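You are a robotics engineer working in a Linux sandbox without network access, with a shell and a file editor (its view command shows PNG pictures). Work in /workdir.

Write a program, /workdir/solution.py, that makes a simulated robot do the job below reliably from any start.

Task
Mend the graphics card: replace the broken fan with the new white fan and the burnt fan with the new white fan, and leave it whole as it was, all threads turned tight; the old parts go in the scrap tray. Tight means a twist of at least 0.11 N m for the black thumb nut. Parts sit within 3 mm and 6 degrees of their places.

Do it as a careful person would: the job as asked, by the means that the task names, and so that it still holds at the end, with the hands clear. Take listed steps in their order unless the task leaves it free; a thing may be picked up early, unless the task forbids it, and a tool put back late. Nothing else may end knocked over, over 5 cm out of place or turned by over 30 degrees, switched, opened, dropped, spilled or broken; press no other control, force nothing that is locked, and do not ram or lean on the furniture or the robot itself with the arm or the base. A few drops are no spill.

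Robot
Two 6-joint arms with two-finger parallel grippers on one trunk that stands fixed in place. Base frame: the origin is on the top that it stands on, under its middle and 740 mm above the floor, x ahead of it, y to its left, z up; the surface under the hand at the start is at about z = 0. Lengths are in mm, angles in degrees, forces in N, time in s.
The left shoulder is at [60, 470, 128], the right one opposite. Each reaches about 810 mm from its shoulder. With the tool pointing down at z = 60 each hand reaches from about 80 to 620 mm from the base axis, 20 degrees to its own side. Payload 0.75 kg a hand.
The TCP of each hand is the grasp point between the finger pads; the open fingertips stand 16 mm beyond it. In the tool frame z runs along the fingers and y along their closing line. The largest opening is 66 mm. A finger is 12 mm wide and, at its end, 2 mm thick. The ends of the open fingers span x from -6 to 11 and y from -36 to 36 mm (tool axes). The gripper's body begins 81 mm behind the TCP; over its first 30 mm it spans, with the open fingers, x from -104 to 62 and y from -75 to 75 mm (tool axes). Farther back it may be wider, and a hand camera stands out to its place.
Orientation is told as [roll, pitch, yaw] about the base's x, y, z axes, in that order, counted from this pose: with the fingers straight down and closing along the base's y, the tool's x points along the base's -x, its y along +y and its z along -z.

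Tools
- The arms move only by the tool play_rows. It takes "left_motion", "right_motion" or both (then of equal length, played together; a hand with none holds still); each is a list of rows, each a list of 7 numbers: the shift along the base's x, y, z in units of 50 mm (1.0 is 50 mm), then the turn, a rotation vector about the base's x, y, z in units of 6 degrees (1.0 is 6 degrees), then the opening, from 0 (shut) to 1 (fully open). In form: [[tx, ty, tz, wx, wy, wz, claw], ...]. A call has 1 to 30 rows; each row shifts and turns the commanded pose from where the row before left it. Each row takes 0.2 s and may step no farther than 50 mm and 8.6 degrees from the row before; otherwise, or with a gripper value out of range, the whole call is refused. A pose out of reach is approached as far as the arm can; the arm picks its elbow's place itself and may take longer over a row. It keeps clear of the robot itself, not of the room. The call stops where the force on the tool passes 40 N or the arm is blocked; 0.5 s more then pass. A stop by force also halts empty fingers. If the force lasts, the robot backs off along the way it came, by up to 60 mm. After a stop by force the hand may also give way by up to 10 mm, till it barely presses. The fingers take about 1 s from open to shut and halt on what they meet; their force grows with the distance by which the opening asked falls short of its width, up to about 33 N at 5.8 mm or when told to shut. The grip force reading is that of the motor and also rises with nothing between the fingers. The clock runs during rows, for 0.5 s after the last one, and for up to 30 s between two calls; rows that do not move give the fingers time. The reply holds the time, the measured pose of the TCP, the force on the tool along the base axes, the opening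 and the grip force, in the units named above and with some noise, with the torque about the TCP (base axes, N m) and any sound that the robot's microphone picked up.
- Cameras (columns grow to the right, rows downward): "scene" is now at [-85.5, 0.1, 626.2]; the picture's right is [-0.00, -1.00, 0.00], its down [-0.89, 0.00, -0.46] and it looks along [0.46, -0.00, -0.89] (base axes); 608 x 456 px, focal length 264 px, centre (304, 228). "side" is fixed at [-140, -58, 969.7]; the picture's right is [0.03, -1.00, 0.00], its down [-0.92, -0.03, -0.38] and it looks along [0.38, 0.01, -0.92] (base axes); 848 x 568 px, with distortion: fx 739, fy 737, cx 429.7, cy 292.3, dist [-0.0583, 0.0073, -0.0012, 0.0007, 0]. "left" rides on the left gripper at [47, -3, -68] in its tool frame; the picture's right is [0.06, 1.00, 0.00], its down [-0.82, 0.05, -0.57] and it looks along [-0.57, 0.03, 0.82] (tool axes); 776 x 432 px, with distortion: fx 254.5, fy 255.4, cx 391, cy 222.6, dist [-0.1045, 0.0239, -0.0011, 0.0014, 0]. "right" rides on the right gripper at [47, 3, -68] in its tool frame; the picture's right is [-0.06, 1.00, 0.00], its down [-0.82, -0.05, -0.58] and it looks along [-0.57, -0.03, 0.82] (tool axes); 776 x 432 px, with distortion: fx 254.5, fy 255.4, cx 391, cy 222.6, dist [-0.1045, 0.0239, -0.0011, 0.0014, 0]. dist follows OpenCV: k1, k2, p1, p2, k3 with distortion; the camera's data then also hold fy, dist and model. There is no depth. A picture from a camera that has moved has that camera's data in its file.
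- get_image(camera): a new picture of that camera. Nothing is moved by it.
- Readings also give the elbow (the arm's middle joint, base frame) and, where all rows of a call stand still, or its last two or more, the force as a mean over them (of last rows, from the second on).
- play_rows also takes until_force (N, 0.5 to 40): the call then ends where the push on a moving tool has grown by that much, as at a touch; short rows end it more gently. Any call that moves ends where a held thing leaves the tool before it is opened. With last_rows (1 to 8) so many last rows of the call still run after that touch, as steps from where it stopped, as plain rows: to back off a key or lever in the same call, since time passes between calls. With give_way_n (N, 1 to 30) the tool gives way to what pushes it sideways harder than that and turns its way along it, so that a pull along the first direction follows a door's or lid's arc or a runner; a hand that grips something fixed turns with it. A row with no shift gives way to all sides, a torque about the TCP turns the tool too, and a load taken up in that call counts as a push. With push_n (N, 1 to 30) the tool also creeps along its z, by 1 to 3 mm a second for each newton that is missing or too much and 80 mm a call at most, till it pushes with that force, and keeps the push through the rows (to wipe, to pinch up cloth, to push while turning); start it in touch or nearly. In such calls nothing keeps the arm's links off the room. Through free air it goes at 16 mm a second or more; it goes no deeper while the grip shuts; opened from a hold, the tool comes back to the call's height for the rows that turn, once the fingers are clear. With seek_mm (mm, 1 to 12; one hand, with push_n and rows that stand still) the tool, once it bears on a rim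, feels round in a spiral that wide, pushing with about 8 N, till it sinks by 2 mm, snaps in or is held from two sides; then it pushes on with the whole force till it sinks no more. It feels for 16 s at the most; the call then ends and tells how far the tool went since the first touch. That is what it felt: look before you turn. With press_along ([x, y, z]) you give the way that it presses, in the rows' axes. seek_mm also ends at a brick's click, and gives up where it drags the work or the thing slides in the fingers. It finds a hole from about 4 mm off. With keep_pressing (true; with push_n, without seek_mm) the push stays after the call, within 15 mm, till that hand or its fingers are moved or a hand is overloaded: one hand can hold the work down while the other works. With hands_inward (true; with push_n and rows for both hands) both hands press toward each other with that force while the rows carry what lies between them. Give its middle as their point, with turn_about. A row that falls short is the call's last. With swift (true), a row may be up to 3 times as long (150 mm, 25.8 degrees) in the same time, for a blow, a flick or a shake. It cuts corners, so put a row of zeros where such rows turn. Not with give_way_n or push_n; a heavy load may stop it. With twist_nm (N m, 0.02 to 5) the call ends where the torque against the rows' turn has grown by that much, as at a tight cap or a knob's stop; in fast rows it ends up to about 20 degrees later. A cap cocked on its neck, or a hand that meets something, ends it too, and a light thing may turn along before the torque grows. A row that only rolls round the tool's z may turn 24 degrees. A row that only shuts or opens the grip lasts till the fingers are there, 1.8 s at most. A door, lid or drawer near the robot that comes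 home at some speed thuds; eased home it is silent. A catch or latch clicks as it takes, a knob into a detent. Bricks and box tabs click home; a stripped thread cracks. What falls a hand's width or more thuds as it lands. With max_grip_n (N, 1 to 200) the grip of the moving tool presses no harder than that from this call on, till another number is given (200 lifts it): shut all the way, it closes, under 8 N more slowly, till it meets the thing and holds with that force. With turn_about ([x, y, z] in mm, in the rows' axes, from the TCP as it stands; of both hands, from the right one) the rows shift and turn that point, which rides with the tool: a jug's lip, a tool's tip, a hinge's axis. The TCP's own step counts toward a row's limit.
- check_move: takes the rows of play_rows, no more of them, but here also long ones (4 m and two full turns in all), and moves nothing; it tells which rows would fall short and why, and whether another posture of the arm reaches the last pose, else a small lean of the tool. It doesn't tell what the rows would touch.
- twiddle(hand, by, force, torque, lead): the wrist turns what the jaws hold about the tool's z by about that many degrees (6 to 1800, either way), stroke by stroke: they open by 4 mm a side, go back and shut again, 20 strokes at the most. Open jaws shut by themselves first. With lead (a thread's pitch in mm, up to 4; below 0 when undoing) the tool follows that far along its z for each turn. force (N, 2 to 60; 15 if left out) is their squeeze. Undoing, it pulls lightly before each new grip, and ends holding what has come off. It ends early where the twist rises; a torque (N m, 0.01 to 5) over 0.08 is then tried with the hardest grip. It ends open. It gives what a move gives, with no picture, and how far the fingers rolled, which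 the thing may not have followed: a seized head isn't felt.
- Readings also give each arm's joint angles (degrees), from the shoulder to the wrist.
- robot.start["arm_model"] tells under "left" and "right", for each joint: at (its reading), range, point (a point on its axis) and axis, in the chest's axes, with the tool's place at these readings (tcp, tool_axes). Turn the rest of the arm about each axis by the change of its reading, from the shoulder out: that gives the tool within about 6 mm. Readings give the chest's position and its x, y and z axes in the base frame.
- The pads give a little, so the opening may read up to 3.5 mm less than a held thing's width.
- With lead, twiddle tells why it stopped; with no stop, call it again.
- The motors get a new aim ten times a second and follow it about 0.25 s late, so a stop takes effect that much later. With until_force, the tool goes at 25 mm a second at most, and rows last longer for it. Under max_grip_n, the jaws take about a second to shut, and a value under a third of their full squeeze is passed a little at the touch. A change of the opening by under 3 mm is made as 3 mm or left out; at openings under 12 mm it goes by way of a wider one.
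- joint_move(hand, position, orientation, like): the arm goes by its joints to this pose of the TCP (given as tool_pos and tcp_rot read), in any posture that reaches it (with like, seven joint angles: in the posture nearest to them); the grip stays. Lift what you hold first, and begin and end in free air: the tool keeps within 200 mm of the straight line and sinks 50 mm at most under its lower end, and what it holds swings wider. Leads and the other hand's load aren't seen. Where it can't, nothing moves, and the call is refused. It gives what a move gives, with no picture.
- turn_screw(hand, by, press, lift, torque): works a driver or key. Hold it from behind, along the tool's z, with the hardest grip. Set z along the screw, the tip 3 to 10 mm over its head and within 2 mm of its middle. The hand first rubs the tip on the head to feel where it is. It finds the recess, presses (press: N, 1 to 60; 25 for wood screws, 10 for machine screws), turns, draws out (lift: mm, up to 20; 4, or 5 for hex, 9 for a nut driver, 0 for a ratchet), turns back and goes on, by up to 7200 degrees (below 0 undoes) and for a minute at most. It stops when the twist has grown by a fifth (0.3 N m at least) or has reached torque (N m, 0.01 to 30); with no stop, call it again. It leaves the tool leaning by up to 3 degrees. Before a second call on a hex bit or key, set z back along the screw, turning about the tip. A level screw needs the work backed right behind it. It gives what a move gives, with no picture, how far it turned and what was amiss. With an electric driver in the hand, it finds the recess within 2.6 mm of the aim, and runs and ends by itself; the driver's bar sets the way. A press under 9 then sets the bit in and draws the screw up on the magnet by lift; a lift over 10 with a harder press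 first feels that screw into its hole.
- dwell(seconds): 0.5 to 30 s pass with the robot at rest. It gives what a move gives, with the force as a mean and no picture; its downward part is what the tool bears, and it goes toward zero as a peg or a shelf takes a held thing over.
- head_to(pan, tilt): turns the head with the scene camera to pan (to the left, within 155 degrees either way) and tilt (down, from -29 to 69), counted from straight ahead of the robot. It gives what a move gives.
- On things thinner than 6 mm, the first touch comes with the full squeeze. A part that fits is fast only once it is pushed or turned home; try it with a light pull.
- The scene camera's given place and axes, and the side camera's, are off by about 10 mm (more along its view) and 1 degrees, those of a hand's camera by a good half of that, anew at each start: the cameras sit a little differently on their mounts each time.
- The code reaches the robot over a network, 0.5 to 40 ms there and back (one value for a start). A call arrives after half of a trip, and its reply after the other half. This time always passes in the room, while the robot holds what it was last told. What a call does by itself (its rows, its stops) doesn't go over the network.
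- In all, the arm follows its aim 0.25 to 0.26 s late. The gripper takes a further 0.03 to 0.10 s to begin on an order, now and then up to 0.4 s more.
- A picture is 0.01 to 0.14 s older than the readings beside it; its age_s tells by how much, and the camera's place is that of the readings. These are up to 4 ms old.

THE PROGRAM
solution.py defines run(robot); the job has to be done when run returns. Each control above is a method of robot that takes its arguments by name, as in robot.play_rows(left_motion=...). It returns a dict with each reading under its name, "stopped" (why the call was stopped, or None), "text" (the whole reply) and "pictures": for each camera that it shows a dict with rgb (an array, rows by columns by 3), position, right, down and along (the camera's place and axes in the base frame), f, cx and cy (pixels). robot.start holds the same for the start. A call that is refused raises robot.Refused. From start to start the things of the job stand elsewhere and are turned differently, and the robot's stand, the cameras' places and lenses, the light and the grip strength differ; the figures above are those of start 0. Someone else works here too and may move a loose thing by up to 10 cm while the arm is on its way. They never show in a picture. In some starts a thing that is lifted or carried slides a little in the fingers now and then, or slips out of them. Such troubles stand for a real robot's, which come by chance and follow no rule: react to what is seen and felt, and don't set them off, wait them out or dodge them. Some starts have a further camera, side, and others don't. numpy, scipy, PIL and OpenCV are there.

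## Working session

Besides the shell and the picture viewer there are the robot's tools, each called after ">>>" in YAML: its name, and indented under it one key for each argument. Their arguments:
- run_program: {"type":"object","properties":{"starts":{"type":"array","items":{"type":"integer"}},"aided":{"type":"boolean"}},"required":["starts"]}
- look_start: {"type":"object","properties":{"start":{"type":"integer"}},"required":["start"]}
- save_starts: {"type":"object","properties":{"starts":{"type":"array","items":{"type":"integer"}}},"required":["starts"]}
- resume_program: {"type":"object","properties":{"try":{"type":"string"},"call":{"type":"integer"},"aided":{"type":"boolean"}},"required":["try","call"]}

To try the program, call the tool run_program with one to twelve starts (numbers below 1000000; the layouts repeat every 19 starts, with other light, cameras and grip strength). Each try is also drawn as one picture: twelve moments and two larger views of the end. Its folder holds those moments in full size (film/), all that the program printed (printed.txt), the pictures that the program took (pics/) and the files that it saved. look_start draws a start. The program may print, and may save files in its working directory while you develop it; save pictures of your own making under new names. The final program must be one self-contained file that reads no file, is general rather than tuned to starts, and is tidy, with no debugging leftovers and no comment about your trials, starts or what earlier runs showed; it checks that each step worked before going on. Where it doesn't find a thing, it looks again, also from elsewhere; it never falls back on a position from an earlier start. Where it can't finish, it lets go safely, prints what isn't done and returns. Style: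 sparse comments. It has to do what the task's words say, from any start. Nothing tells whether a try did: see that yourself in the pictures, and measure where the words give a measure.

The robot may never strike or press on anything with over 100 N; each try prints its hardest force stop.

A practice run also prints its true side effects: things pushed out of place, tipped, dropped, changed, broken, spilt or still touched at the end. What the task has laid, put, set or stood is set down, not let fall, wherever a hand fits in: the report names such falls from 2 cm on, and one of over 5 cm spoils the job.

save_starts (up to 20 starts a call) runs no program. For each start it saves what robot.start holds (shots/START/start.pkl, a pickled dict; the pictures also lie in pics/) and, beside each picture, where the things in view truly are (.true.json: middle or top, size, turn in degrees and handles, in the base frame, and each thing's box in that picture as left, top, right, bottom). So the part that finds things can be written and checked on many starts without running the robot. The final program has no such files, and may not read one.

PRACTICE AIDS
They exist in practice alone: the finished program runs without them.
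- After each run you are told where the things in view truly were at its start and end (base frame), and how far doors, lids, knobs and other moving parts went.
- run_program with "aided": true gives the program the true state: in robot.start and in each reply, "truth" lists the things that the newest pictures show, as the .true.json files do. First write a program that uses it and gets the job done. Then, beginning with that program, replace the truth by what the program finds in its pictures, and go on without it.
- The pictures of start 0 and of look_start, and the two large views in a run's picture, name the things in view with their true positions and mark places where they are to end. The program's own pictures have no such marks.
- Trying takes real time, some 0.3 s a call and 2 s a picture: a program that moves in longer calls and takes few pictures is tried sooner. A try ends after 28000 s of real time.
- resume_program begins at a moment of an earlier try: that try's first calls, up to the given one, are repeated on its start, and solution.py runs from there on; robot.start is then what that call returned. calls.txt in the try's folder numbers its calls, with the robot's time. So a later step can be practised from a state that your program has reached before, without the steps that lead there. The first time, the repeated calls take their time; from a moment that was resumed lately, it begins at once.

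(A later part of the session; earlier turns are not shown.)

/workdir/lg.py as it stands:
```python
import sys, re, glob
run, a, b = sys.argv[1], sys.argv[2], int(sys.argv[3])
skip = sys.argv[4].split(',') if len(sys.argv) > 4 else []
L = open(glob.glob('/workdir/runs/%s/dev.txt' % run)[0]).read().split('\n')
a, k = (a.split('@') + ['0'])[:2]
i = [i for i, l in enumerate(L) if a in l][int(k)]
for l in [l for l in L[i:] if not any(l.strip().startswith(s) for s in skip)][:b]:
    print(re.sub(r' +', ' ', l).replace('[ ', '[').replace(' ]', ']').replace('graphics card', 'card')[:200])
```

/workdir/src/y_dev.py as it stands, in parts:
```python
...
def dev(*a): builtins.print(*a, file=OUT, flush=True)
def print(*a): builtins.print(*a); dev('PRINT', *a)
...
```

>>> run_program:
  starts: [9,11,13,14,15,17]
  aided: true

```text
start 9: the program ran to its end; ended at 820 s after 630 calls; force stops 0; side effects: none; picture: runs/037_start9/film.png
truly, at the start (base frame, mm): clamped graphics card middle [215.0, -56.0, 36.0], turned -83.0 degrees; white fan middle [182.0, 294.0, 10.0], turned -88.0 degrees; white fan middle [215.0, -56.0, 54.0], turned -83.0 degrees; white fan middle [184.0, 210.0, 10.0], turned -88.0 degrees; red shroud middle [215.0, -56.0, 59.0], turned -83.0 degrees; black thumb nut middle [203.0, 42.0, 72.0], turned -83.0 degrees; black thumb nut middle [226.0, -154.0, 72.0], turned -83.0 degrees; broken fan middle [208.0, 2.0, 54.0], turned -83.0 degrees; burnt fan middle [221.0, -113.0, 54.0], turned -83.0 degrees; vga scrap top [250.0, -376.0, 4.0], turned -62.0 degrees; graphics card leaflet middle [490.0, -44.0, 133.0], turned -89.0 degrees; scrap tray middle [250.0, -376.0, 14.0], turned -62.0 degrees; spares tray middle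 [183.0, 252.0, 6.0], turned -88.0 degrees; yellow cloth middle [293.0, -687.0, 18.0], its own corners [[178.0, -702.0, 2.0], [280.0, -682.0, 1.0], [345.0, -609.0, 6.0], [255.0, -739.0, 2.0]], 22% lying open
truly, at the end (base frame, mm): clamped graphics card middle [215.0, -56.0, 36.0], turned -83.0 degrees; white fan middle [208.0, 2.0, 54.0], turned -83.0 degrees; white fan middle [215.0, -56.0, 54.0], turned -83.0 degrees; white fan middle [222.0, -114.0, 54.0], turned -83.0 degrees; red shroud middle [215.0, -55.0, 59.0], turned -83.0 degrees; black thumb nut middle [203.0, 43.0, 72.0], turned -35.0 degrees; black thumb nut middle [226.0, -154.0, 72.0], turned 25.0 degrees; broken fan middle [232.0, -341.0, 10.0], turned -61.0 degrees; burnt fan middle [269.0, -411.0, 10.0], turned 118.0 degrees; vga scrap top [251.0, -376.0, 4.0], turned -62.0 degrees; scrap tray middle [251.0, -376.0, 14.0], turned -62.0 degrees; orange staff t-shirt middle [327.0, 597.0, 48.0], its own corners (two of the hem, then the upper outer ends) [[336.0, 503.0, 8.0], [308.0, 607.0, 6.0], [457.0, 517.0, 16.0], [268.0, 528.0, 5.0]], the middle of its top edge [360.0, 708.0, 8.0], 12% lying open; wash basket middle [350.0, 605.0, 35.0], turned -90.0 degrees; yellow cloth middle [293.0, -687.0, 18.0], its own corners [[178.0, -702.0, 2.0], [280.0, -682.0, 1.0], [345.0, -609.0, 6.0], [255.0, -739.0, 2.0]], 22% lying open; spares tray middle [183.0, 252.0, 6.0], turned -88.0 degrees
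fit_fan: the fan does not go into its seat
The graphics card is mended.

start 11: the program ran to its end; ended at 916 s after 742 calls; force stops 0; side effects: none; picture: runs/037_start11/film.png
truly, at the start (base frame, mm): clamped graphics card middle [248.0, 30.0, 36.0], turned -101.0 degrees; white fan middle [214.0, 385.0, 10.0], turned -64.0 degrees; white fan middle [248.0, 30.0, 54.0], turned -101.0 degrees; white fan middle [251.0, 310.0, 10.0], turned -64.0 degrees; red shroud middle [248.0, 30.0, 59.0], turned -101.0 degrees; black thumb nut middle [266.0, 127.0, 72.0], turned -101.0 degrees; black thumb nut middle [230.0, -68.0, 72.0], turned -101.0 degrees; broken fan middle [259.0, 87.0, 54.0], turned -101.0 degrees; burnt fan middle [237.0, -27.0, 54.0], turned -101.0 degrees; vga scrap top [214.0, -249.0, 4.0], turned -60.0 degrees; scrap tray middle [214.0, -249.0, 14.0], turned -60.0 degrees; graphics card leaflet middle [485.0, 36.0, 133.0], turned -81.0 degrees; spares tray middle [233.0, 347.0, 6.0], turned -64.0 degrees
truly, at the end (base frame, mm): clamped graphics card middle [248.0, 30.0, 36.0], turned -101.0 degrees; white fan middle [258.0, 87.0, 54.0], turned -101.0 degrees; white fan middle [248.0, 30.0, 54.0], turned -101.0 degrees; white fan middle [237.0, -27.0, 54.0], turned -101.0 degrees; red shroud middle [248.0, 29.0, 59.0], turned -101.0 degrees; black thumb nut middle [266.0, 127.0, 72.0], turned -80.0 degrees; black thumb nut middle [229.0, -67.0, 72.0], turned -10.0 degrees; broken fan middle [198.0, -212.0, 10.0], turned -59.0 degrees; burnt fan middle [235.0, -282.0, 10.0], turned -59.0 degrees; vga scrap top [214.0, -249.0, 4.0], turned -60.0 degrees; yellow cloth middle [293.0, -587.0, 18.0], its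 own corners [[178.0, -602.0, 2.0], [280.0, -582.0, 1.0], [345.0, -509.0, 6.0], [255.0, -639.0, 2.0]], 22% lying open; spares tray middle [233.0, 347.0, 6.0], turned -64.0 degrees; scrap tray middle [214.0, -249.0, 14.0], turned -60.0 degrees; orange staff t-shirt middle [327.0, 697.0, 48.0], its own corners (two of the hem, then the upper outer ends) [[336.0, 603.0, 8.0], [308.0, 707.0, 6.0], [457.0, 617.0, 16.0], [268.0, 628.0, 5.0]], the middle of its top edge [360.0, 808.0, 8.0], 12% lying open; wash basket middle [350.0, 705.0, 35.0], turned -90.0 degrees
put_on_shroud: the shroud does not go over the studs
The graphics card is mended.

start 13: the program ran to its end; ended at 1001 s after 790 calls; force stops 0; side effects: none; picture: runs/037_start13/film.png
truly, at the start (base frame, mm): clamped graphics card middle [191.0, 23.0, 36.0], turned -81.0 degrees; white fan middle [196.0, 369.0, 10.0], turned -82.0 degrees; white fan middle [191.0, 23.0, 54.0], turned -81.0 degrees; white fan middle [208.0, 286.0, 10.0], turned -82.0 degrees; red shroud middle [191.0, 23.0, 59.0], turned -81.0 degrees; black thumb nut middle [176.0, 121.0, 72.0], turned -81.0 degrees; black thumb nut middle [206.0, -75.0, 72.0], turned -81.0 degrees; broken fan middle [182.0, 80.0, 54.0], turned -81.0 degrees; burnt fan middle [200.0, -34.0, 54.0], turned -81.0 degrees; vga scrap top [207.0, -289.0, 4.0], turned -119.0 degrees; graphics card leaflet middle [437.0, 11.0, 133.0], turned -85.0 degrees; scrap tray middle [207.0, -289.0, 14.0], turned -119.0 degrees; spares tray middle [202.0, 328.0, 6.0], turned -82.0 degrees
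truly, at the end (base frame, mm): clamped graphics card middle [191.0, 23.0, 36.0], turned -81.0 degrees; white fan middle [183.0, 81.0, 54.0], turned -82.0 degrees; white fan middle [191.0, 23.0, 54.0], turned -81.0 degrees; white fan middle [200.0, -34.0, 54.0], turned -82.0 degrees; red shroud middle [191.0, 22.0, 59.0], turned -82.0 degrees; black thumb nut middle [176.0, 121.0, 72.0], turned -24.0 degrees; black thumb nut middle [206.0, -75.0, 72.0], turned 22.0 degrees; broken fan middle [229.0, -258.0, 10.0], turned -119.0 degrees; burnt fan middle [191.0, -323.0, 10.0], turned -119.0 degrees; vga scrap top [207.0, -289.0, 4.0], turned -119.0 degrees; yellow cloth middle [293.0, -587.0, 18.0], its own corners [[178.0, -602.0, 2.0], [280.0, -582.0, 1.0], [345.0, -509.0, 6.0], [255.0, -639.0, 2.0]], 22% lying open; spares tray middle [202.0, 328.0, 6.0], turned -82.0 degrees; scrap tray middle [207.0, -289.0, 14.0], turned -119.0 degrees; orange staff t-shirt middle [327.0, 697.0, 48.0], its own corners (two of the hem, then the upper outer ends) [[336.0, 603.0, 8.0], [308.0, 707.0, 6.0], [457.0, 617.0, 16.0], [268.0, 628.0, 5.0]], the middle of its top edge [360.0, 808.0, 8.0], 12% lying open; wash basket middle [350.0, 705.0, 35.0], turned -90.0 degrees
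fit_fan: it found no way there; nothing moved
fit_fan: it found no way there; nothing moved
put_on_shroud: the shroud slipped out of the fingers
put_on_shroud: the shroud slipped out of the fingers
put_on_shroud: the shroud does not go over the studs
The graphics card is mended.

start 14: the program ran to its end; ended at 807 s after 646 calls; force stops 0; side effects: none; picture: runs/037_start14/film.png
truly, at the start (base frame, mm): clamped graphics card middle [170.0, -12.0, 36.0], turned -78.0 degrees; white fan middle [234.0, 300.0, 10.0], turned -83.0 degrees; white fan middle [170.0, -12.0, 54.0], turned -78.0 degrees; white fan middle [244.0, 217.0, 10.0], turned -83.0 degrees; red shroud middle [170.0, -12.0, 59.0], turned -78.0 degrees; black thumb nut middle [149.0, 85.0, 72.0], turned -78.0 degrees; black thumb nut middle [191.0, -109.0, 72.0], turned -78.0 degrees; broken fan middle [157.0, 44.0, 54.0], turned -78.0 degrees; burnt fan middle [182.0, -69.0, 54.0], turned -78.0 degrees; vga scrap top [220.0, -303.0, 4.0], turned -83.0 degrees; graphics card leaflet middle [432.0, 4.0, 133.0], turned -96.0 degrees; spares tray middle [239.0, 259.0, 6.0], turned -83.0 degrees; scrap tray middle [220.0, -303.0, 14.0], turned -83.0 degrees
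truly, at the end (base frame, mm): clamped graphics card middle [170.0, -12.0, 36.0], turned -77.0 degrees; white fan middle [157.0, 44.0, 54.0], turned -77.0 degrees; white fan middle [170.0, -12.0, 54.0], turned -78.0 degrees; white fan middle [182.0, -69.0, 54.0], turned -77.0 degrees; red shroud middle [169.0, -11.0, 59.0], turned -77.0 degrees; black thumb nut middle [148.0, 85.0, 72.0], turned -19.0 degrees; black thumb nut middle [191.0, -109.0, 72.0], turned 30.0 degrees; broken fan middle [218.0, -269.0, 10.0], turned -83.0 degrees; burnt fan middle [225.0, -342.0, 10.0], turned -83.0 degrees; vga scrap top [220.0, -303.0, 4.0], turned -83.0 degrees; orange staff t-shirt middle [327.0, 647.0, 48.0], its own corners (two of the hem, then the upper outer ends) [[336.0, 553.0, 8.0], [308.0, 657.0, 6.0], [457.0, 567.0, 16.0], [268.0, 578.0, 5.0]], the middle of its top edge [360.0, 758.0, 8.0], 12% lying open; scrap tray middle [220.0, -303.0, 14.0], turned -83.0 degrees; yellow cloth middle [293.0, -637.0, 18.0], its own corners [[178.0, -652.0, 2.0], [280.0, -632.0, 1.0], [345.0, -559.0, 6.0], [255.0, -689.0, 2.0]], 22% lying open; spares tray middle [239.0, 259.0, 6.0], turned -83.0 degrees; wash basket middle [350.0, 655.0, 35.0], turned -90.0 degrees
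The graphics card is mended.

start 15: the program ran to its end; ended at 999 s after 803 calls; force stops 0; side effects: none; picture: runs/037_start15/film.png
truly, at the start (base frame, mm): clamped graphics card middle [224.0, 25.0, 36.0], turned -73.0 degrees; white fan middle [184.0, 337.0, 10.0], turned -85.0 degrees; white fan middle [224.0, 25.0, 54.0], turned -73.0 degrees; white fan middle [191.0, 253.0, 10.0], turned -85.0 degrees; red shroud middle [224.0, 25.0, 59.0], turned -73.0 degrees; black thumb nut middle [195.0, 119.0, 72.0], turned -73.0 degrees; black thumb nut middle [253.0, -70.0, 72.0], turned -73.0 degrees; broken fan middle [207.0, 80.0, 54.0], turned -73.0 degrees; burnt fan middle [241.0, -31.0, 54.0], turned -73.0 degrees; vga scrap top [196.0, -262.0, 4.0], turned -104.0 degrees; graphics card leaflet middle [469.0, 9.0, 133.0], turned -84.0 degrees; scrap tray middle [196.0, -262.0, 14.0], turned -104.0 degrees; spares tray middle [188.0, 295.0, 6.0], turned -85.0 degrees; yellow cloth middle [293.0, -587.0, 18.0], its own corners [[178.0, -602.0, 2.0], [280.0, -582.0, 1.0], [345.0, -509.0, 6.0], [255.0, -639.0, 2.0]], 22% lying open
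truly, at the end (base frame, mm): clamped graphics card middle [223.0, 24.0, 36.0], turned -73.0 degrees; white fan middle [207.0, 80.0, 54.0], turned -73.0 degrees; white fan middle [223.0, 25.0, 54.0], turned -73.0 degrees; white fan middle [240.0, -31.0, 54.0], turned -74.0 degrees; red shroud middle [224.0, 24.0, 59.0], turned -74.0 degrees; black thumb nut middle [195.0, 119.0, 72.0], turned -13.0 degrees; black thumb nut middle [252.0, -70.0, 72.0], turned 46.0 degrees; broken fan middle [210.0, -225.0, 10.0], turned -104.0 degrees; burnt fan middle [186.0, -301.0, 10.0], turned -104.0 degrees; vga scrap top [196.0, -262.0, 4.0], turned -104.0 degrees; yellow cloth middle [293.0, -587.0, 18.0], its own corners [[178.0, -602.0, 2.0], [280.0, -582.0, 1.0], [345.0, -509.0, 6.0], [255.0, -639.0, 2.0]], 22% lying open; spares tray middle [188.0, 295.0, 6.0], turned -85.0 degrees; scrap tray middle [196.0, -262.0, 14.0], turned -104.0 degrees; orange staff t-shirt middle [327.0, 697.0, 48.0], its own corners (two of the hem, then the upper outer ends) [[336.0, 603.0, 8.0], [308.0, 707.0, 6.0], [457.0, 617.0, 16.0], [268.0, 628.0, 5.0]], the middle of its top edge [360.0, 808.0, 8.0], 12% lying open; wash basket middle [350.0, 705.0, 35.0], turned -90.0 degrees
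scrap_fan: the scrap tray is not to be seen
scrap_fan: the scrap tray is not to be seen
fit_fan: the fan does not go into its seat
The graphics card is mended.

start 17: the program ran to its end; ended at 704 s after 606 calls; force stops 0; side effects: none; picture: runs/037_start17/film.png
truly, at the start (base frame, mm): clamped graphics card middle [217.0, 50.0, 36.0], turned -82.0 degrees; white fan middle [221.0, 365.0, 10.0], turned -115.0 degrees; white fan middle [217.0, 50.0, 54.0], turned -82.0 degrees; white fan middle [185.0, 289.0, 10.0], turned -115.0 degrees; red shroud middle [217.0, 50.0, 59.0], turned -82.0 degrees; black thumb nut middle [204.0, 148.0, 72.0], turned -82.0 degrees; black thumb nut middle [230.0, -48.0, 72.0], turned -82.0 degrees; broken fan middle [209.0, 107.0, 54.0], turned -82.0 degrees; burnt fan middle [225.0, -8.0, 54.0], turned -82.0 degrees; vga scrap top [203.0, -251.0, 4.0], turned -105.0 degrees; graphics card leaflet middle [430.0, 58.0, 133.0], turned -91.0 degrees; scrap tray middle [203.0, -251.0, 14.0], turned -105.0 degrees; spares tray middle [203.0, 327.0, 6.0], turned -115.0 degrees
truly, at the end (base frame, mm): clamped graphics card middle [217.0, 50.0, 36.0], turned -82.0 degrees; white fan middle [210.0, 107.0, 54.0], turned -82.0 degrees; white fan middle [217.0, 50.0, 54.0], turned -82.0 degrees; white fan middle [225.0, -8.0, 54.0], turned -83.0 degrees; red shroud middle [73.0, 23.0, 5.0], turned -83.0 degrees; black thumb nut middle [-22.0, 141.0, 9.0], turned -39.0 degrees; black thumb nut middle [125.0, -83.0, 9.0], turned 13.0 degrees; broken fan middle [212.0, -215.0, 10.0], turned -105.0 degrees; burnt fan middle [193.0, -286.0, 10.0], turned 165.0 degrees; vga scrap top [203.0, -251.0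, 4.0], turned -105.0 degrees; yellow cloth middle [293.0, -587.0, 18.0], its own corners [[178.0, -602.0, 2.0], [280.0, -582.0, 1.0], [345.0, -509.0, 6.0], [255.0, -639.0, 2.0]], 22% lying open; spares tray middle [203.0, 327.0, 6.0], turned -115.0 degrees; scrap tray middle [203.0, -251.0, 14.0], turned -105.0 degrees; orange staff t-shirt middle [327.0, 697.0, 48.0], its own corners (two of the hem, then the upper outer ends) [[336.0, 603.0, 8.0], [308.0, 707.0, 6.0], [457.0, 617.0, 16.0], [268.0, 628.0, 5.0]], the middle of its top edge [360.0, 808.0, 8.0], 12% lying open; wash basket middle [350.0, 705.0, 35.0], turned -90.0 degrees; graphics card leaflet middle [430.0, 58.0, 133.0], turned -91.0 degrees
scrap_fan: the burnt fan slipped out of the fingers
put_on_shroud: the shroud slipped out of the fingers
put_on_shroud: the hand does not get to its place
put_on_shroud: the hand does not get to its place
put_on_shroud: the hand does not get to its place
put_on_shroud: the hand does not get to its place
put_on_shroud: the hand does not get to its place
put_on_shroud: the hand does not get to its place
put_on_shroud: the hand does not get to its place
Not done: put the shroud back; screw the first thumb nut tight; screw the second thumb nut tight
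```

```bash
cd /workdir && cat > slides.py <<'E'
import sys, re, glob, os
for d in sorted(glob.glob('/workdir/runs/%s_start*' % sys.argv[1])):
    o = []
    for l in open(d + '/dev.txt'):
        if 'slipped' in l: o.append('DROP')
        if l.startswith('   inspect'):
            v = [float(x) for x in re.findall(r'-?\d+\.\d*', [m for m in re.findall(r'\[[^\]]*\]', l) if m.count('.') >= 5][0])]
            o.append(l.split()[1][:3] + ('*' if '-12' in l else '') + ('(%.1f,%.1f,%.1f)' % (v[0], v[2], v[4]) if abs(v[2]) > 2 or abs(v[0]) > 2 or abs(v[4]) > 2.5 else ''))
    print(os.path.basename(d), ' '.join(o))
E
python3 slides.py 037; python3 lg.py 037_start13 'STEP put_on_shroud' 100 'call,settle,plan,look' | sed '/put_on_nut/,$d'; echo; python3 lg.py 037_start11 'STEP put_on_shroud' 100 'call,settle,plan,look' | sed '/put_on_nut/,$d'
```

```text
037_start11 thu thu shr bro new bur new shr shr shr shr shr shr(-0.1,0.1,4.0) shr shr shr shr(-0.0,0.1,3.9) shr shr thu thu
037_start13 thu(1.1,-2.8,0.1) thu shr bro(0.3,3.8,-0.8) new bur new(0.2,6.4,1.2) DROP DROP shr shr shr shr shr shr(-0.1,0.1,2.8) shr shr shr shr(0.7,4.8,1.5) shr shr thu thu
037_start14 thu thu*(-2.0,-1.4,-0.0) thu shr bro new bur new shr shr shr shr shr shr shr shr thu thu
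037_start15 thu thu shr bro new bur bur new new shr shr thu thu
037_start17 thu thu shr(0.1,3.8,-0.0) bro new(0.1,3.9,-0.3) DROP bur new DROP
037_start9 thu thu shr bro new(0.6,4.9,0.4) bur new new shr shr thu thu
STEP put_on_shroud t 510.6
 TEXT 527.3 heard: thud | stopped in row 13 (left hand): the held thing left the tool; the commanded pose is now the measured one
PRINT put_on_shroud: the shroud slipped out of the fingers
STEP put_on_shroud t 530.4
 FELL SHORT [3.02 -1.78 0.48 0.93 0.5 0.55]
 NOT SEEN look #65 left card [] []
 candidates card [(0.22, [60.0, 45.0]), (0.18, [322.0, -22.0])]
 NOT SEEN look #67 left card [] []
 candidates card [(0.96, [172.0, 27.0]), (0.65, [331.0, -77.0]), (0.6, [311.0, 94.0])]
 TEXT 578.8 heard: thud | stopped in row 4 (left hand): the held thing left the tool; the commanded pose is now the measured one
PRINT put_on_shroud: the shroud slipped out of the fingers
STEP put_on_shroud t 581.5
 NOT SEEN look #69 left shroud [] []
 candidates shroud [(0.9, [325.0, 448.0]), (0.07, [340.0, 183.0])]
 NOT SEEN look #73 left card [] []
 candidates card [(0.31, [53.0, 46.0]), (0.2, [324.0, -71.0])]
 NOT SEEN look #75 left card [] []
 candidates card [(0.96, [176.0, 28.0]), (0.58, [324.0, -71.0]), (0.24, [36.0, 51.0]), (0.2, [55.0, -39.0])]
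 NOT SEEN look #77 left card [(0.48, [10.0, 26.0, 0.0, 0.0])] [(32, 0.43, 0.3)]
 candidates card [(0.18, [74.0, -31.0]), (0.11, [290.0, 89.0]), (0.11, [324.0, -71.0])]
 inspect shroud [0] 121 0.97 [0.15 0.01 0.65 -0.08 -0.1 0.31]
 over [0.29 -0.55 21.85 -0.15 -1.95 0.05]
 over [1.46 -0.31 18.51 -0.26 -2.05 0.03]
 over [4.86 -0.02 12.93 -0.26 -2.45 0.1]
 inspect shroud [0] 125 0.98 [-0.02 0.01 0.03 0.24 2.15 -0.04]
 over [4.6 -0.04 12.99 -0.52 -0.3 0.13]
 over [4.58 0.06 13.1 -0.52 -0.2 0.13]
 inspect shroud [0] 121 0.97 [-0.02 0. 0.04 0.02 -0.06 0.01]
 over [0.62 -0.06 21.57 0.16 -2.17 0.01]
 over [1.79 -0.45 18.42 -0.06 -2.26 -0.32]
 over [4.66 -1.12 12.95 -0.18 -2.46 -0.55]
 inspect shroud [0] 123 0.98 [-0.08 0. 0.09 0.07 2.22 -0.06]
 over [4.45 -1.12 12.96 -0.25 -0.23 -0.49]
 over [4.48 -1.12 13.05 -0.25 -0.33 -0.69]
 inspect shroud [0] 123 0.98 [0.04 -0.02 0.03 0.01 0.03 0.01]
 over [-0.47 -0.15 21.95 0.34 -2.22 -0.09]
 over [1.12 -0.68 19.8 0.23 -2.41 -0.41]
 over [5.37 -1.3 13.17 0.07 -3.09 -1.27]
 inspect shroud [0] 124 0.98 [-0.1 0.01 0.1 0.14 2.83 -0.07]
 over [5.11 -1.31 13.2 -0.06 -0.25 -1.2]
 over [5.11 -1.31 13.3 -0.06 -0.25 -1.3]
 inspect shroud [0] 118 0.93 [0.06 -0. 0.01 0.07 -0.02 0.]
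 over [0.87 0.69 20.96 0.6 -1.71 0.06]
 over [1.22 0.06 18.14 0.48 -1.61 -0.26]
 over [4.07 -0.37 14.65 0.45 -2.2 -0.89]
 inspect shroud [0] 125 0.98 [-0.12 0.03 0.03 0.17 0.99 -0.04]
 over [4.06 -0.37 14.69 0.28 -1.2 -0.86]
 over [3.72 -0.41 14.69 0.28 -1.1 -0.96]
PRINT put_on_shroud: the shroud does not go over the studs
STEP put_on_shroud t 681.6
 inspect shroud [0] 123 0.97 [0.12 -0.02 0.03 -0.08 0.05 0.02]
 over [0.31 0.36 22.45 0.08 -1.54 0.03]
 over [1.01 0.6 18.53 0.06 -1.43 -0.18]
 over [2.69 0.75 18.6 0.16 -1.83 -0.17]
 inspect shroud [0] 127 0.98 [0.67 0.05 4.85 -0.39 1.5 -0.1]
 over [2.66 0.91 13.77 0.52 -0.33 0.]
 over [3.15 0.58 13.95 0.42 -0.43 -0.22]
 inspect shroud [0] 124 0.96 [0.02 -0.03 0.05 -0.09 0.12 0.03]
 over [0.75 -0.89 21.36 0.33 -2.11 0.19]
 over [1.49 -0.86 16.24 0.31 -1.71 -0.02]
 over [0.6 -0.29 13.37 0.4 -1.11 -0.19]
 over [0.46 -0.27 12.88 0.4 -1.01 -0.19]
 over [0.12 -0.22 1.78 0.39 -0.2 -0.42]
 inspect shroud [0] 128 0.99 [0.05 -0.03 -0.09 -0.19 -0.03 0.02]
 over [0.06 -0.22 1.86 0.58 -0.24 -0.4]

STEP put_on_shroud t 468.2
 inspect shroud [0] 133 0.99 [0.02 0.02 -0.01 -0.33 -0.1 -0.17]
 over [-0.14 0.25 20.39 1.48 -1.12 0.12]
 over [0.79 1.42 17.6 1.68 -1.22 0.03]
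 over [2.15 2.31 13.4 1.69 -1.22 -0.15]
 inspect shroud [0] 134 0.98 [-0.04 -0. 0.09 -0.07 1.14 0.01]
 over [2.06 2.32 13.38 1.77 -0.08 -0.15]
 over [2.08 2.23 13.28 1.77 -0.08 -0.25]
 inspect shroud [0] 134 0.98 [0.04 -0.02 -0.07 -0.05 0.05 -0.02]
 over [0.79 -0.45 20.98 1.51 -1.42 0.01]
 over [1.74 1.01 17.39 1.61 -1.42 -0.07]
 over [2.2 1.51 13.67 1.62 -1.22 -0.07]
 inspect shroud [0] 136 0.98 [-0.04 0.01 0.09 -0.01 1.22 0.03]
 over [2.1 1.52 13.65 1.64 -0. -0.09]
 over [1.87 1.16 13.65 1.55 -0. -0.29]
 inspect shroud [0] 138 0.99 [0.01 -0.01 -0.03 0. -0.01 -0.02]
 over [-0.4 0.12 20.92 1.04 -1.4 0.05]
 over [-0.74 -0.39 15.49 0.76 -0.99 -0.25]
 over [1.13 0.63 11.51 0.86 -1.09 -0.43]
 over [1.26 0.39 7.48 0.49 -0.69 -0.84]
 over [1.22 0.49 7.37 0.5 -0.59 -0.94]
 over [1.21 0.51 7.47 0.6 -0.59 -1.04]
 over [1.23 0.41 7.37 0.6 -0.59 -1.04]
 over [1.23 0.41 7.37 0.6 -0.59 -1.04]
 inspect shroud [0] 139 1.0 [-0.05 0.01 0.09 0.05 3.95 0.]
 over [0.85 0.44 7.52 0.61 3.36 -1.26]
 over [0.95 0.45 7.52 0.61 3.36 -1.26]
 inspect shroud [0] 137 0.99 [0. -0. -0.01 0.03 0.03 -0.01]
 over [0.47 0.31 20.09 1.07 -1.4 0.15]
 over [0.46 0.23 16.58 0.99 -1.3 -0.25]
 over [1.33 0.62 15.79 1. -1.4 -0.54]
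 over [2.71 0.05 13.32 1.21 -1.61 -1.1]
 inspect shroud [0] 137 0.99 [0.01 0.01 0.03 0.14 1.59 -0.03]
 over [2.52 0.04 13.38 1.08 -0.01 -1.08]
 over [2.42 -0.53 13.18 0.89 -0.01 -1.1]
PRINT put_on_shroud: the shroud does not go over the studs
STEP put_on_shroud t 556.4
 inspect shroud [0] 137 0.99 [-0.02 -0.01 -0.02 -0.08 -0.04 0.02]
 over [0.09 0.38 20.12 1.03 -1.41 -0.03]
 over [0.17 -0.02 15.18 0.85 -1.11 -0.44]
 over [1.53 1.34 9.58 0.96 -1.11 -0.61]
 over [1.39 1.4 8.26 0.87 -1. -0.62]
 over [1.15 1.03 7.22 0.89 -0.61 -0.93]
 over [1.44 1. 7.2 0.99 -0.52 -1.02]
 over [1.42 0.65 7.22 0.79 -0.61 -0.94]
 over [1.42 0.65 7.22 0.79 -0.61 -0.94]
 inspect shroud [0] 137 1.0 [-0.04 -0. 0.11 -0.08 3.93 -0.05]
 over [1.08 1.01 7.25 1.02 3.31 -1.06]
 over [1.08 1.01 7.25 1.02 3.31 -1.06]
 inspect shroud [0] 134 0.98 [-0.01 -0.01 -0.01 -0.02 -0.03 0.]
 over [1.12 -0.49 21.4 1.41 -1.98 0.12]
 over [2.55 0.76 18.72 1.51 -2.18 0.16]
 over [1.87 0.85 12.05 0.95 -1.66 0.15]
 over [1.76 0.48 11.86 0.67 -1.75 -0.01]
 over [1.32 0.56 1.86 0.3 -1.03 0.13]
 inspect shroud [0] 134 0.98 [0.05 -0.02 -0.02 -0.04 1.49 -0.02]
 over [1.09 0.54 1.95 0.34 0.46 0.15]
```

```bash
cd /workdir && python3 lg.py 037_start17 'STEP scrap_fan burnt' 22 'call,settle' ; python3 lg.py 037_start17 'STEP put_on_shroud' 26 'call'; echo;  python3 lg.py 037_start13 'no way' 8 ''; grep -B8 -m1 "no way" runs/037_start13/dev.txt | cut -c1-170; echo; python3 lg.py 037_start15 'STEP scrap_fan' 60 'call,settle' | grep -E "tray|STEP" | head -20
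```

```text
STEP scrap_fan burnt t 402.2
 plan [(3, 'right', 180, 0), (15, 'right', 0, 0), (306, 'right', 90, 0)]
 look #38 right card [(0.74, [6.0, 0.0, 0.0, -1.0])] [(109, 0.97, 0.1)] off [0.6 -0.3 0.6 -3.7 0.5 -0.3] T [219.9 43.2 -0. -83.1 0.]
 plan [(3, 'right', 180, 0), (15, 'right', 0, 0), (306, 'right', 90, 0)]
 look #39 right card [(0.88, [2.0, 0.0, 0.0, 0.0])] [(149, 0.98, 0.1)] off [0.7 -0.2 0.5 -3.6 0.2 -0.2] T [219.5 43.5 -0. -83.3 0.]
 TEXT 423.3 heard: thud | stopped in row 11 (right hand): the held thing left the tool; the commanded pose is now the measured one
PRINT scrap_fan: the burnt fan slipped out of the fingers
STEP scrap_fan burnt t 426.0
 plan [(1, 'right', 180, 0), (17, 'right', 0, 0), (308, 'right', 90, 0)]
 NOT SEEN look #40 right burnt fan [(0.48, [-13.0, 57.0, 0.0, -3.0]), (0.48, [-56.0, 17.0, 0.0, -3.0])] [(25, 0.62, 1.4), (20, 0.5, 2.4)]
 candidates burnt fan [(0.93, [74.0, -146.0]), (0.67, [215.0, -221.0]), (0.14, [197.0, -350.0]), (0.12, [135.0, -243.0]), (0.12, [154.0, -337.0])]
 look #42 right burnt fan [(0.85, [1.0, -2.0, 0.0, -15.0]), (0.46, [41.0, -13.0, 0.0, -15.0])] [(40, 1.0, 0.8), (20, 0.5, 1.8)] off [0.7 -0.2 0.5 -3.6 0.3 -0.2] T [71.6 -144.6 -1.1 -137.7 0.5]
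 plan [(4, 'right', -90, 0), (5, 'right', 180, 0), (13, 'right', 0, 0)]
 look #43 right burnt fan [(0.89, [1.0, -0.0, 0.0, 0.0])] [(33, 0.82, 0.4)] off [0.7 -0.1 0.4 -3.6 0.3 -0.2] T [71.5 -144.6 -0.9 -137.7 0.1]
 look #44 right scrap tray [(0.81, [-4.0, 6.0, 0.0, 0.0])] [(75, 1.0, 0.3)] off [0.6 -0.1 0.2 -3.6 0.4 -0.2] T [204. -257.4 -0.2 -106.5 0.]
 inspect burnt fan [0] 32 0.8 [0.69 0.01 -0.2 0.28 0.01 -0.08]
 FORCE 454.3 [-6.9, -10.0, 27.9]
 put burnt fan [-0.98 1.12 0.28 -0.13 -0.13 0.22]
 look #46 right scrap tray [(0.71, [-6.0, 4.0, 0.0, 0.0])] [(138, 1.0, 0.2)] off [0.6 -0.1 0.2 -3.6 0.3 -0.2] T [204.6 -256.6 -0.4 -106.5 0.]
 in tray 37.5 -1.4
STEP fit_fan burnt t 459.8
 candidates new fan [(0.86, [172.0, 292.0]), (0.79, [205.0, -220.0]), (0.77, [232.0, 52.0]), (0.75, [225.0, 115.0]), (0.46, [610.0, 365.0])]
STEP put_on_shroud t 507.2
 plan [(1, 'left', 0, 0), (17, 'left', 180, 0)]
 look #58 left shroud [(0.92, [0.0, -2.0, 0.0, 0.0])] [(151, 1.0, 0.2)] off [0.5 -0.2 0. -0.7 -2. -0.2] T [60. 192.3 0.3 -80.5 0.1]
 plan [(1, 'left', 0, 0), (67, 'left', 180, 0)]
 look #59 left shroud [(0.92, [-2.0, 2.0, 0.0, 0.0])] [(146, 1.0, 0.1)] off [0.7 -0.1 -0.1 -0.7 -1.8 -0.3] T [60.5 193. 0.4 -80.6 0.1]
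 settle 2 [0.45 -0.37 0.46 -0.21 -0.51 0.28]
 settle 4 [0.08 0.27 0.2 -0.34 -0.32 -0.05]
 look #60 left card [(0.87, [0.0, 1.0, 0.0, 0.0])] [(81, 0.93, 0.2)] off [0.7 -0.1 -0.1 -0.6 -1.8 -0.3] T [218.7 52. -0. -82.4 0.]
 look #61 left card [(0.83, [-0.0, -2.0, 0.0, 0.0])] [(61, 0.95, 0.2)] off [0.6 -0.2 -0.1 -0.6 -1.8 -0.3] T [218.8 51.9 -0. -82.4 0.]
PRINT put_on_shroud: the shroud slipped out of the fingers
STEP put_on_shroud t 533.4
 plan [(300, 'left', 0, 0), (318, 'left', 180, 0)]
 look #62 left shroud [(0.81, [-42.0, -48.0, 0.0, 0.0]), (0.7, [-46.0, -46.0, 12.0, 0.0])] [(97, 0.88, 0.5), (89, 0.87, 0.5)] off [0.4 -0.3 -0.1 -0.5 -1.7 -0.4] T [74.1 25.8 -1.3 -82.8 6.1]
 look #63 left shroud [(0.91, [-2.0, 0.0, 0.0, 0.0])] [(124, 0.77, 0.3)] off [1.1 -0.2 -0. -0.5 -1.9 -0.6] T [69.8 26.6 0.3 -83.5 4.]
 plan [(121, 'left', 0, 0), (187, 'left', 180, 0)]
 FELL SHORT [-0.07 1.81 3.5 0.21 -6.28 0.23]
 look #64 left shroud [(0.86, [-4.0, -0.0, -0.0, 0.0])] [(120, 0.77, 0.2)] off [1.2 -0.1 -0.2 -0.6 -1.8 -0.6] T [70.4 26.5 0.1 -83.6 3.3]
 FELL SHORT [-0.08 1.87 4.74 0.32 -8.45 0.29]
 FELL SHORT [0.2 1.6 4.45 0.38 -8.29 0.22]
 FELL SHORT [0.38 1.32 4.37 0.35 -8.23 0.2]
 FELL SHORT [0.51 0.99 4.32 0.41 -8.25 0.22]
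 FELL SHORT [0.67 0.7 4.39 0.39 -8.34 0.28]
 FELL SHORT [0.63 0.76 4.18 0.39 -8.09 0.15]
 FELL SHORT [0.89 0.22 4.03 0.42 -8.1 0.1]
 FELL SHORT [1.03 0.07 3.77 0.42 -7.69 0.14]
 FELL SHORT [1.12 -0.08 3.75 0.41 -7.62 0.14]

STEP fit_fan broken t 349.7
   call 247
   candidates new fan [(0.93, [192.0, 278.0]), (0.89, [180.0, 358.0]), (0.85, [200.0, 25.0]), (0.59, [220.0, -242.0]), (0.52, [-77.0, -380.0])]
   plan [(0, 'left', 90, 0), (40, 'left', 180, 0), (41, 'left', 0, 0)]
   look #31 left new fan [(0.94, [-20.0, -1.0, 0.0, -36.0]), (0.68, [5.0, 33.0, 0.0, -36.0])] [(40, 1.0, 0.4), (37, 0.93, 0.6)] off [ 0.2  0.5  0.  -1.8  0.7 -0.2] T [ 19
   plan [(87, 'left', 0, 0), (137, 'left', 90, 0), (231, 'left', 180, 0)]
   look #32 left new fan [(1.0, [-0.0, -1.0, 0.0, 0.0])] [(40, 1.0, 0.3)] off [ 0.2  0.5  0.  -1.8  0.7 -0.2] T [193.1 371.7   3.8 -81.5   0.2]
   FELL SHORT [-0.05 -0.1   0.44  0.26 -1.47 -0.4 ]
PRINT fit_fan: it found no way there; nothing moved

STEP scrap_fan broken t 321.7
 look #26 right scrap tray [(0.46, [26.0, -2.0, 0.0, -16.0])] [(63, 1.0, 0.3)] off [-0.2 -0.2 0.6 -1.3 -1.2 0.2] T [203.4 -267.8 0. -104.7 0.]
 NOT SEEN look #27 right scrap tray [] []
 candidates scrap tray [(0.82, [201.0, -275.0])]
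 look #29 right scrap tray [(0.5, [12.0, 22.0, 0.0, -14.0])] [(63, 1.0, 0.4)] off [-0.8 -0.2 0.5 -1.3 -0.9 0.3] T [206.6 -270.1 -0.5 -105.4 0.1]
 look #31 right scrap tray [(0.85, [-6.0, 4.0, 0.0, 0.0])] [(140, 1.0, 0.2)] off [-0.9 -0.1 0.3 -1.1 -0.8 0.2] T [206.7 -269.9 -0.9 -105.4 0.1]
 in tray -39.0 0.2
STEP fit_fan broken t 366.1
STEP scrap_fan burnt t 409.9
 NOT SEEN look #43 right scrap tray [] []
 candidates scrap tray [(0.81, [203.0, -269.0])]
 NOT SEEN look #45 right scrap tray [] []
 candidates scrap tray [(0.87, [218.0, -260.0])]
 NOT SEEN look #47 right scrap tray [] []
 candidates scrap tray [(0.73, [192.0, -278.0])]
 NOT SEEN look #49 right scrap tray [] []
 candidates scrap tray [(0.87, [219.0, -257.0])]
 NOT SEEN look #51 right scrap tray [] []
 candidates scrap tray [(0.81, [206.0, -274.0])]
 NOT SEEN look #53 right scrap tray [] []
```

```bash
cd /workdir && wc -l src/*.py && cat src/a_geom.py src/c_things.py
```

```text
   98 src/a_geom.py
  176 src/b_vision.py
  174 src/c_things.py
  401 src/d_arm.py
  592 src/e_job.py
   75 src/y_dev.py
 1516 total
"""Mends the graphics card: nuts and shroud off, two fans swapped, shroud and nuts on again.

Lengths are in mm and angles in degrees. A thing's frame lies in the middle of its underside.
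"""
import contextlib
import itertools

import cv2
import numpy as np
from scipy import linalg, ndimage
from scipy.spatial.transform import Rotation

DOWN = np.diag([-1., 1., -1.])
JOINTS = [0, 1, 3, 4, 5, 6]
WRIST = np.arange(6) > 2
TIP = 15.
HAND = 200.
REACH = 582.
TRAVEL_Z = 130.
SEATS = (-58, 0, 58)
STUDS = (-99, 99)
SEAT_Z, SHROUD_Z, NUT_Z, THREAD_Z = 48., 54., 63., 68.4


class Trouble(Exception):
    """A step did not work out."""


# ---------------------------------------------------------------- geometry

def rot(vector):
    return Rotation.from_rotvec(np.radians(vector)).as_matrix()


def pose(R, p):
    T = np.eye(4)
    T[:3, :3], T[:3, 3] = R, p
    return T


def inv(T):
    return pose(T[:3, :3].T, -T[:3, :3].T @ T[:3, 3])


def apply(T, points):
    return np.asarray(points, float) @ T[:3, :3].T + T[:3, 3]


def twist(x):
    return pose(rot(x[3:]), x[:3])


def flat(x, y, z=0., yaw=0.):
    return twist([x, y, z, 0, 0, yaw])


def up(T, by):
    return flat(0, 0, by) @ T


def down(p, yaw=0., pitch=0.):
    return pose(rot([0, 0, yaw]) @ rot([0, pitch, 0]) @ DOWN, p)


def diff(A, B=np.eye(4)):
    turn = Rotation.from_matrix(A[:3, :3] @ B[:3, :3].T).as_rotvec()
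    return np.r_[A[:3, 3] - B[:3, 3], np.degrees(turn)]


def heading(T):
    return np.degrees(np.arctan2(-T[0, 1], T[1, 1]))


def slant(T):
    return np.degrees(np.arccos(min(1., abs(T[2, 2]))))


def level(T):
    return flat(*T[:3, 3], heading(T))


def apart(A, B):
    return np.hypot(*(A - B)[:2, 3])


def wrap(angle, period=360.):
    return (angle + period / 2) % period - period / 2


def spiral(k, gap):
    return flat(*rot([0, 0, 137 * k])[0] * gap * np.sqrt(k))


def box(x, y, half_x, half_y):
    """Signed distance from a rectangle."""
    return np.maximum(abs(x) - half_x, abs(y) - half_y)


# ---------------------------------------------------------------- the things

def band(distance, inner, outer):
    """Template: 1 inside a shape and -1 in a band round it."""
    return 1. * (distance < 0) - ((distance > inner) & (distance < outer))


def screw_edges(view, fans):
    E = np.vstack([ring([x, y, 12], 1.9, 1, 10) for x in (-20.5, 20.5) for y in (-20.5, 20.5)])
    return view.rgb.mean(2), np.vstack([moved(T, E) for T in fans])


def screw_template(x, y):
    return 1. * (np.hypot(abs(x) - 20.5, abs(y) - 20.5) < 1.2)


class Thing:
    """near and far: patterns for a hand's camera and the head's, as (height, radius, evidence, template).

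    home is a part's pose in the card's frame, and like_turn the angle between its possible grips.
    """
    period, like_turn, step, turn_step, turn_limit = 180, 180, 2., 2, 25
    spread, fallen_spread = (20, 20, 1.5, .3, .3, 10), (20, 20, 6, 8, 8, 10)
    starts, reaches = [(0, 0)], (12, 8, 5, 3, 2)
    least, least_share, likeness = 50, .7, .55
    play, reaches_held, least_held = (3, .5, 3, .7, 5, .7), (10, 6, 3, 2), 40
    pad, room = 3, 14

    def __init__(self, name, home=None, seated=True):
        self.name, self.home, self.seated = name, home, seated and home is not None
        self.T, self.fallen, self.handled = None, False, False

    @property
    def far(self):
        return self.near

    def turns(self, limit):
        n = int(min(limit, self.period / 2) / self.turn_step)
        return np.arange(-n, n + 1) * self.turn_step

    def grip(self, yaw, pitch=0):
        """The tool's pose in the thing's frame when it holds the thing."""
        return down([0, 0, self.grip_z + abs(pitch) / 25], yaw, pitch) @ flat(-self.pad, 0, -TIP)

    def lose(self, T):
        self.T, self.seated, self.fallen = flat(*T[:2, 3], 0, heading(T)), False, True


class Shroud(Thing):
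    size, width, grip_z = (108, 29, 9), 58, 1.8
    near = (9, 125, lambda rgb, step: redness(rgb),
            lambda x, y: band(np.maximum(box(x, y, 107, 28), 23 - np.hypot(np.minimum(abs(x), abs(abs(x) - 58)), y)), 3, 12))

    def edges(self, view, X):
        E = np.vstack([line([s * 108, a, 9], [s * 108, a + 13, 9], [s, 0, 0]) for s in (-1, 1) for a in (-25, 12)]
                      + [ring([x, 0, 9], 22, -1) for x in SEATS])
        sides = silhouette(X, 108, 29, 9, 4)
        red = view.rgb @ np.float32([1, -.5, -.5])
        return [(red, np.vstack([sides[sides[:, 7] != 0], E[facing(X, E) < 3]]))]


class Fan(Thing):
    size, width, grip_z = (25, 25, 12), 50, 3.5
    period, like_turn, step, turn_step, turn_limit = 90, 90, .7, 3, 45
    spread = (20, 20, 4, 1.5, 1.5, 10)
    reaches = (4, 3, 2, 2)
    least = 24
    reaches_held, least_held = (8, 5, 3, 2), 18
    near = (12, 32, dotness, screw_template)
    white = True
    likeness = property(lambda self: .6 if self.white else .4)

    @property
    def far(self):
        if self.white:
            return 12, 30, lambda rgb, step: np.log(rgb.min(-1) + 15) / 1.5, lambda x, y: band(np.hypot(x, y) - 13, 9, 14)
        return 8, 46, lambda rgb, step: -brightness(rgb), lambda x, y: band(np.hypot(x, y) - 27, 10, 18) * (np.hypot(x, y) > 12)

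    def edges(self, view, X):
        return [screw_edges(view, [np.eye(4)])]


def around(view, X, radii, z):
    a = np.radians(np.arange(0, 360, 5.))
    r = np.array(radii, float)[:, None]
    return (a,) + view.read(X, r * np.cos(a), r * np.sin(a), z)


def printed(view, X):
    """Whether the place lies on white paper, such as the leaflet with its pictures of parts."""
    blue = blueness(view.rgb)
    bench = np.median(view.rgb[blue > np.median(blue)].min(-1))
    return (around(view, X, [50, 70, 90], 0)[1].min(-1) > 2 * bench).mean() > .35


def hub_colour(view, X):
    return np.median(around(view, X, [7.5], 11.5)[1][0], 0)


def blade_phase(view, X):
    """Direction of one of the seven blades, in the fan's frame."""
    a, rgb, _ = around(view, X, [13, 15, 17, 19], 7)
    light = np.clip(rgb.mean(-1) / np.percentile(rgb.mean(-1), 50), 0, 1).mean(0)
    return np.degrees(np.angle((light * np.exp(7j * a)).sum())) / 7


class Nut(Thing):
    size, width, grip_z = (9, 9, 18), 18, 6.5
    period, like_turn, step, pad, room = 0, 15, 1., 0, 13
    turned = 0
    spread, fallen_spread = (20, 20, 2, .05, .05, .05), (20, 20, 8, .05, .05, .05)
    starts, reaches = [(0, 0), *ring(0, 4.5, n=6)[:, :2], *ring(0, 9, n=12)[:, :2]], (5, 3, 2, 2)
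    least, least_share, likeness = 18, .6, .85
    play, reaches_held, least_held = (2, .3, 2, .3, .5, .3), (8, 5, 3, 2), 8
    near = (13, 22, lambda rgb, step: -brightness(rgb), lambda x, y: band(np.hypot(x, y) - 8, 6, 12))

    def edges(self, view, X):
        rings = np.array([ring([0, 0, z], r) for r, z in ((8.8, 18), (8.8, 6), (7, 0))])
        eye = inv(X)[:3, 3]
        out = ((rings[..., :2] - eye[:2]) * rings[..., 6:8]).sum(-1) / (eye[2] - rings[..., 2])
        return [(-view.rgb.max(2), rings[out.argmax(0), np.arange(rings.shape[1])])]


class Tray(Thing):
    size = (85, 55, 28)
    reaches = (24, 12, 8, 5, 3, 2)
    near = (14, 122, lambda rgb, step: redness(rgb), lambda x, y: band(box(x, y, 82, 52), 8, 20))

    def edges(self, view, X):
        return [(100 * redness(view.rgb), silhouette(X, *self.size, 8))]


class Card(Thing):
    """The card in its clamp, seen by its shroud or, when that is off, by the fans in their seats."""
    size = (145, 60, 81)
    spread = (20, 20, .1, .03, .03, 10)

    def __init__(self):
        super().__init__('graphics card')
        self.shroud = Shroud('shroud', flat(0, 0, SHROUD_Z))
        self.nuts = [Nut('thumb nut', flat(x, 0, NUT_Z)) for x in STUDS]
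        self.fans = [Fan('fan', flat(x, 0, SEAT_Z)) for x in SEATS]

    parts = property(lambda self: [self.shroud, *self.nuts, *self.fans])
    seats = property(lambda self: [fan.home for fan in self.fans if fan.seated])
    covered = property(lambda self: self.shroud.seated)
    step = property(lambda self: 2. if self.covered else .8)
    turn_step = property(lambda self: 2 if self.covered else 1)
    reaches = property(lambda self: (16, 10, 6, 3, 2) if self.covered else (4, 3, 2, 2))
    least = property(lambda self: 40 if self.covered else 30)
    likeness = property(lambda self: .55 if self.covered else .8)

    @property
    def near(self):
        if self.covered:
            return (NUT_Z,) + Shroud.near[1:]
        return SEAT_Z + 12, 86, dotness, lambda x, y: sum(screw_template(x - seat[0, 3], y) for seat in self.seats)

    @property
    def far(self):
        if self.covered:
            return self.near
        return (SEAT_Z, 140, lambda rgb, step: ramp(-blueness(rgb), -.1, -.02) - redness(rgb),
                lambda x, y: band(box(x, y, 105, 26), 16, 30))

    def edges(self, view, X):
        if self.covered:
            return [(channel, moved(self.shroud.home, E)) for channel, E in self.shroud.edges(view, X @ self.shroud.home)]
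        side = line([-2.4, 5, 60], [2.4, 5, 60], [0, 1, 0], 1.2)
        E = np.vstack([moved(flat(x, 0, 0, a), side) for x in STUDS for a in range(0, 360, 60)])
        brass = view.rgb @ np.float32([.5, .5, -1])
        return [screw_edges(view, self.seats), (brass, E[facing(X, E) < 0])]
```

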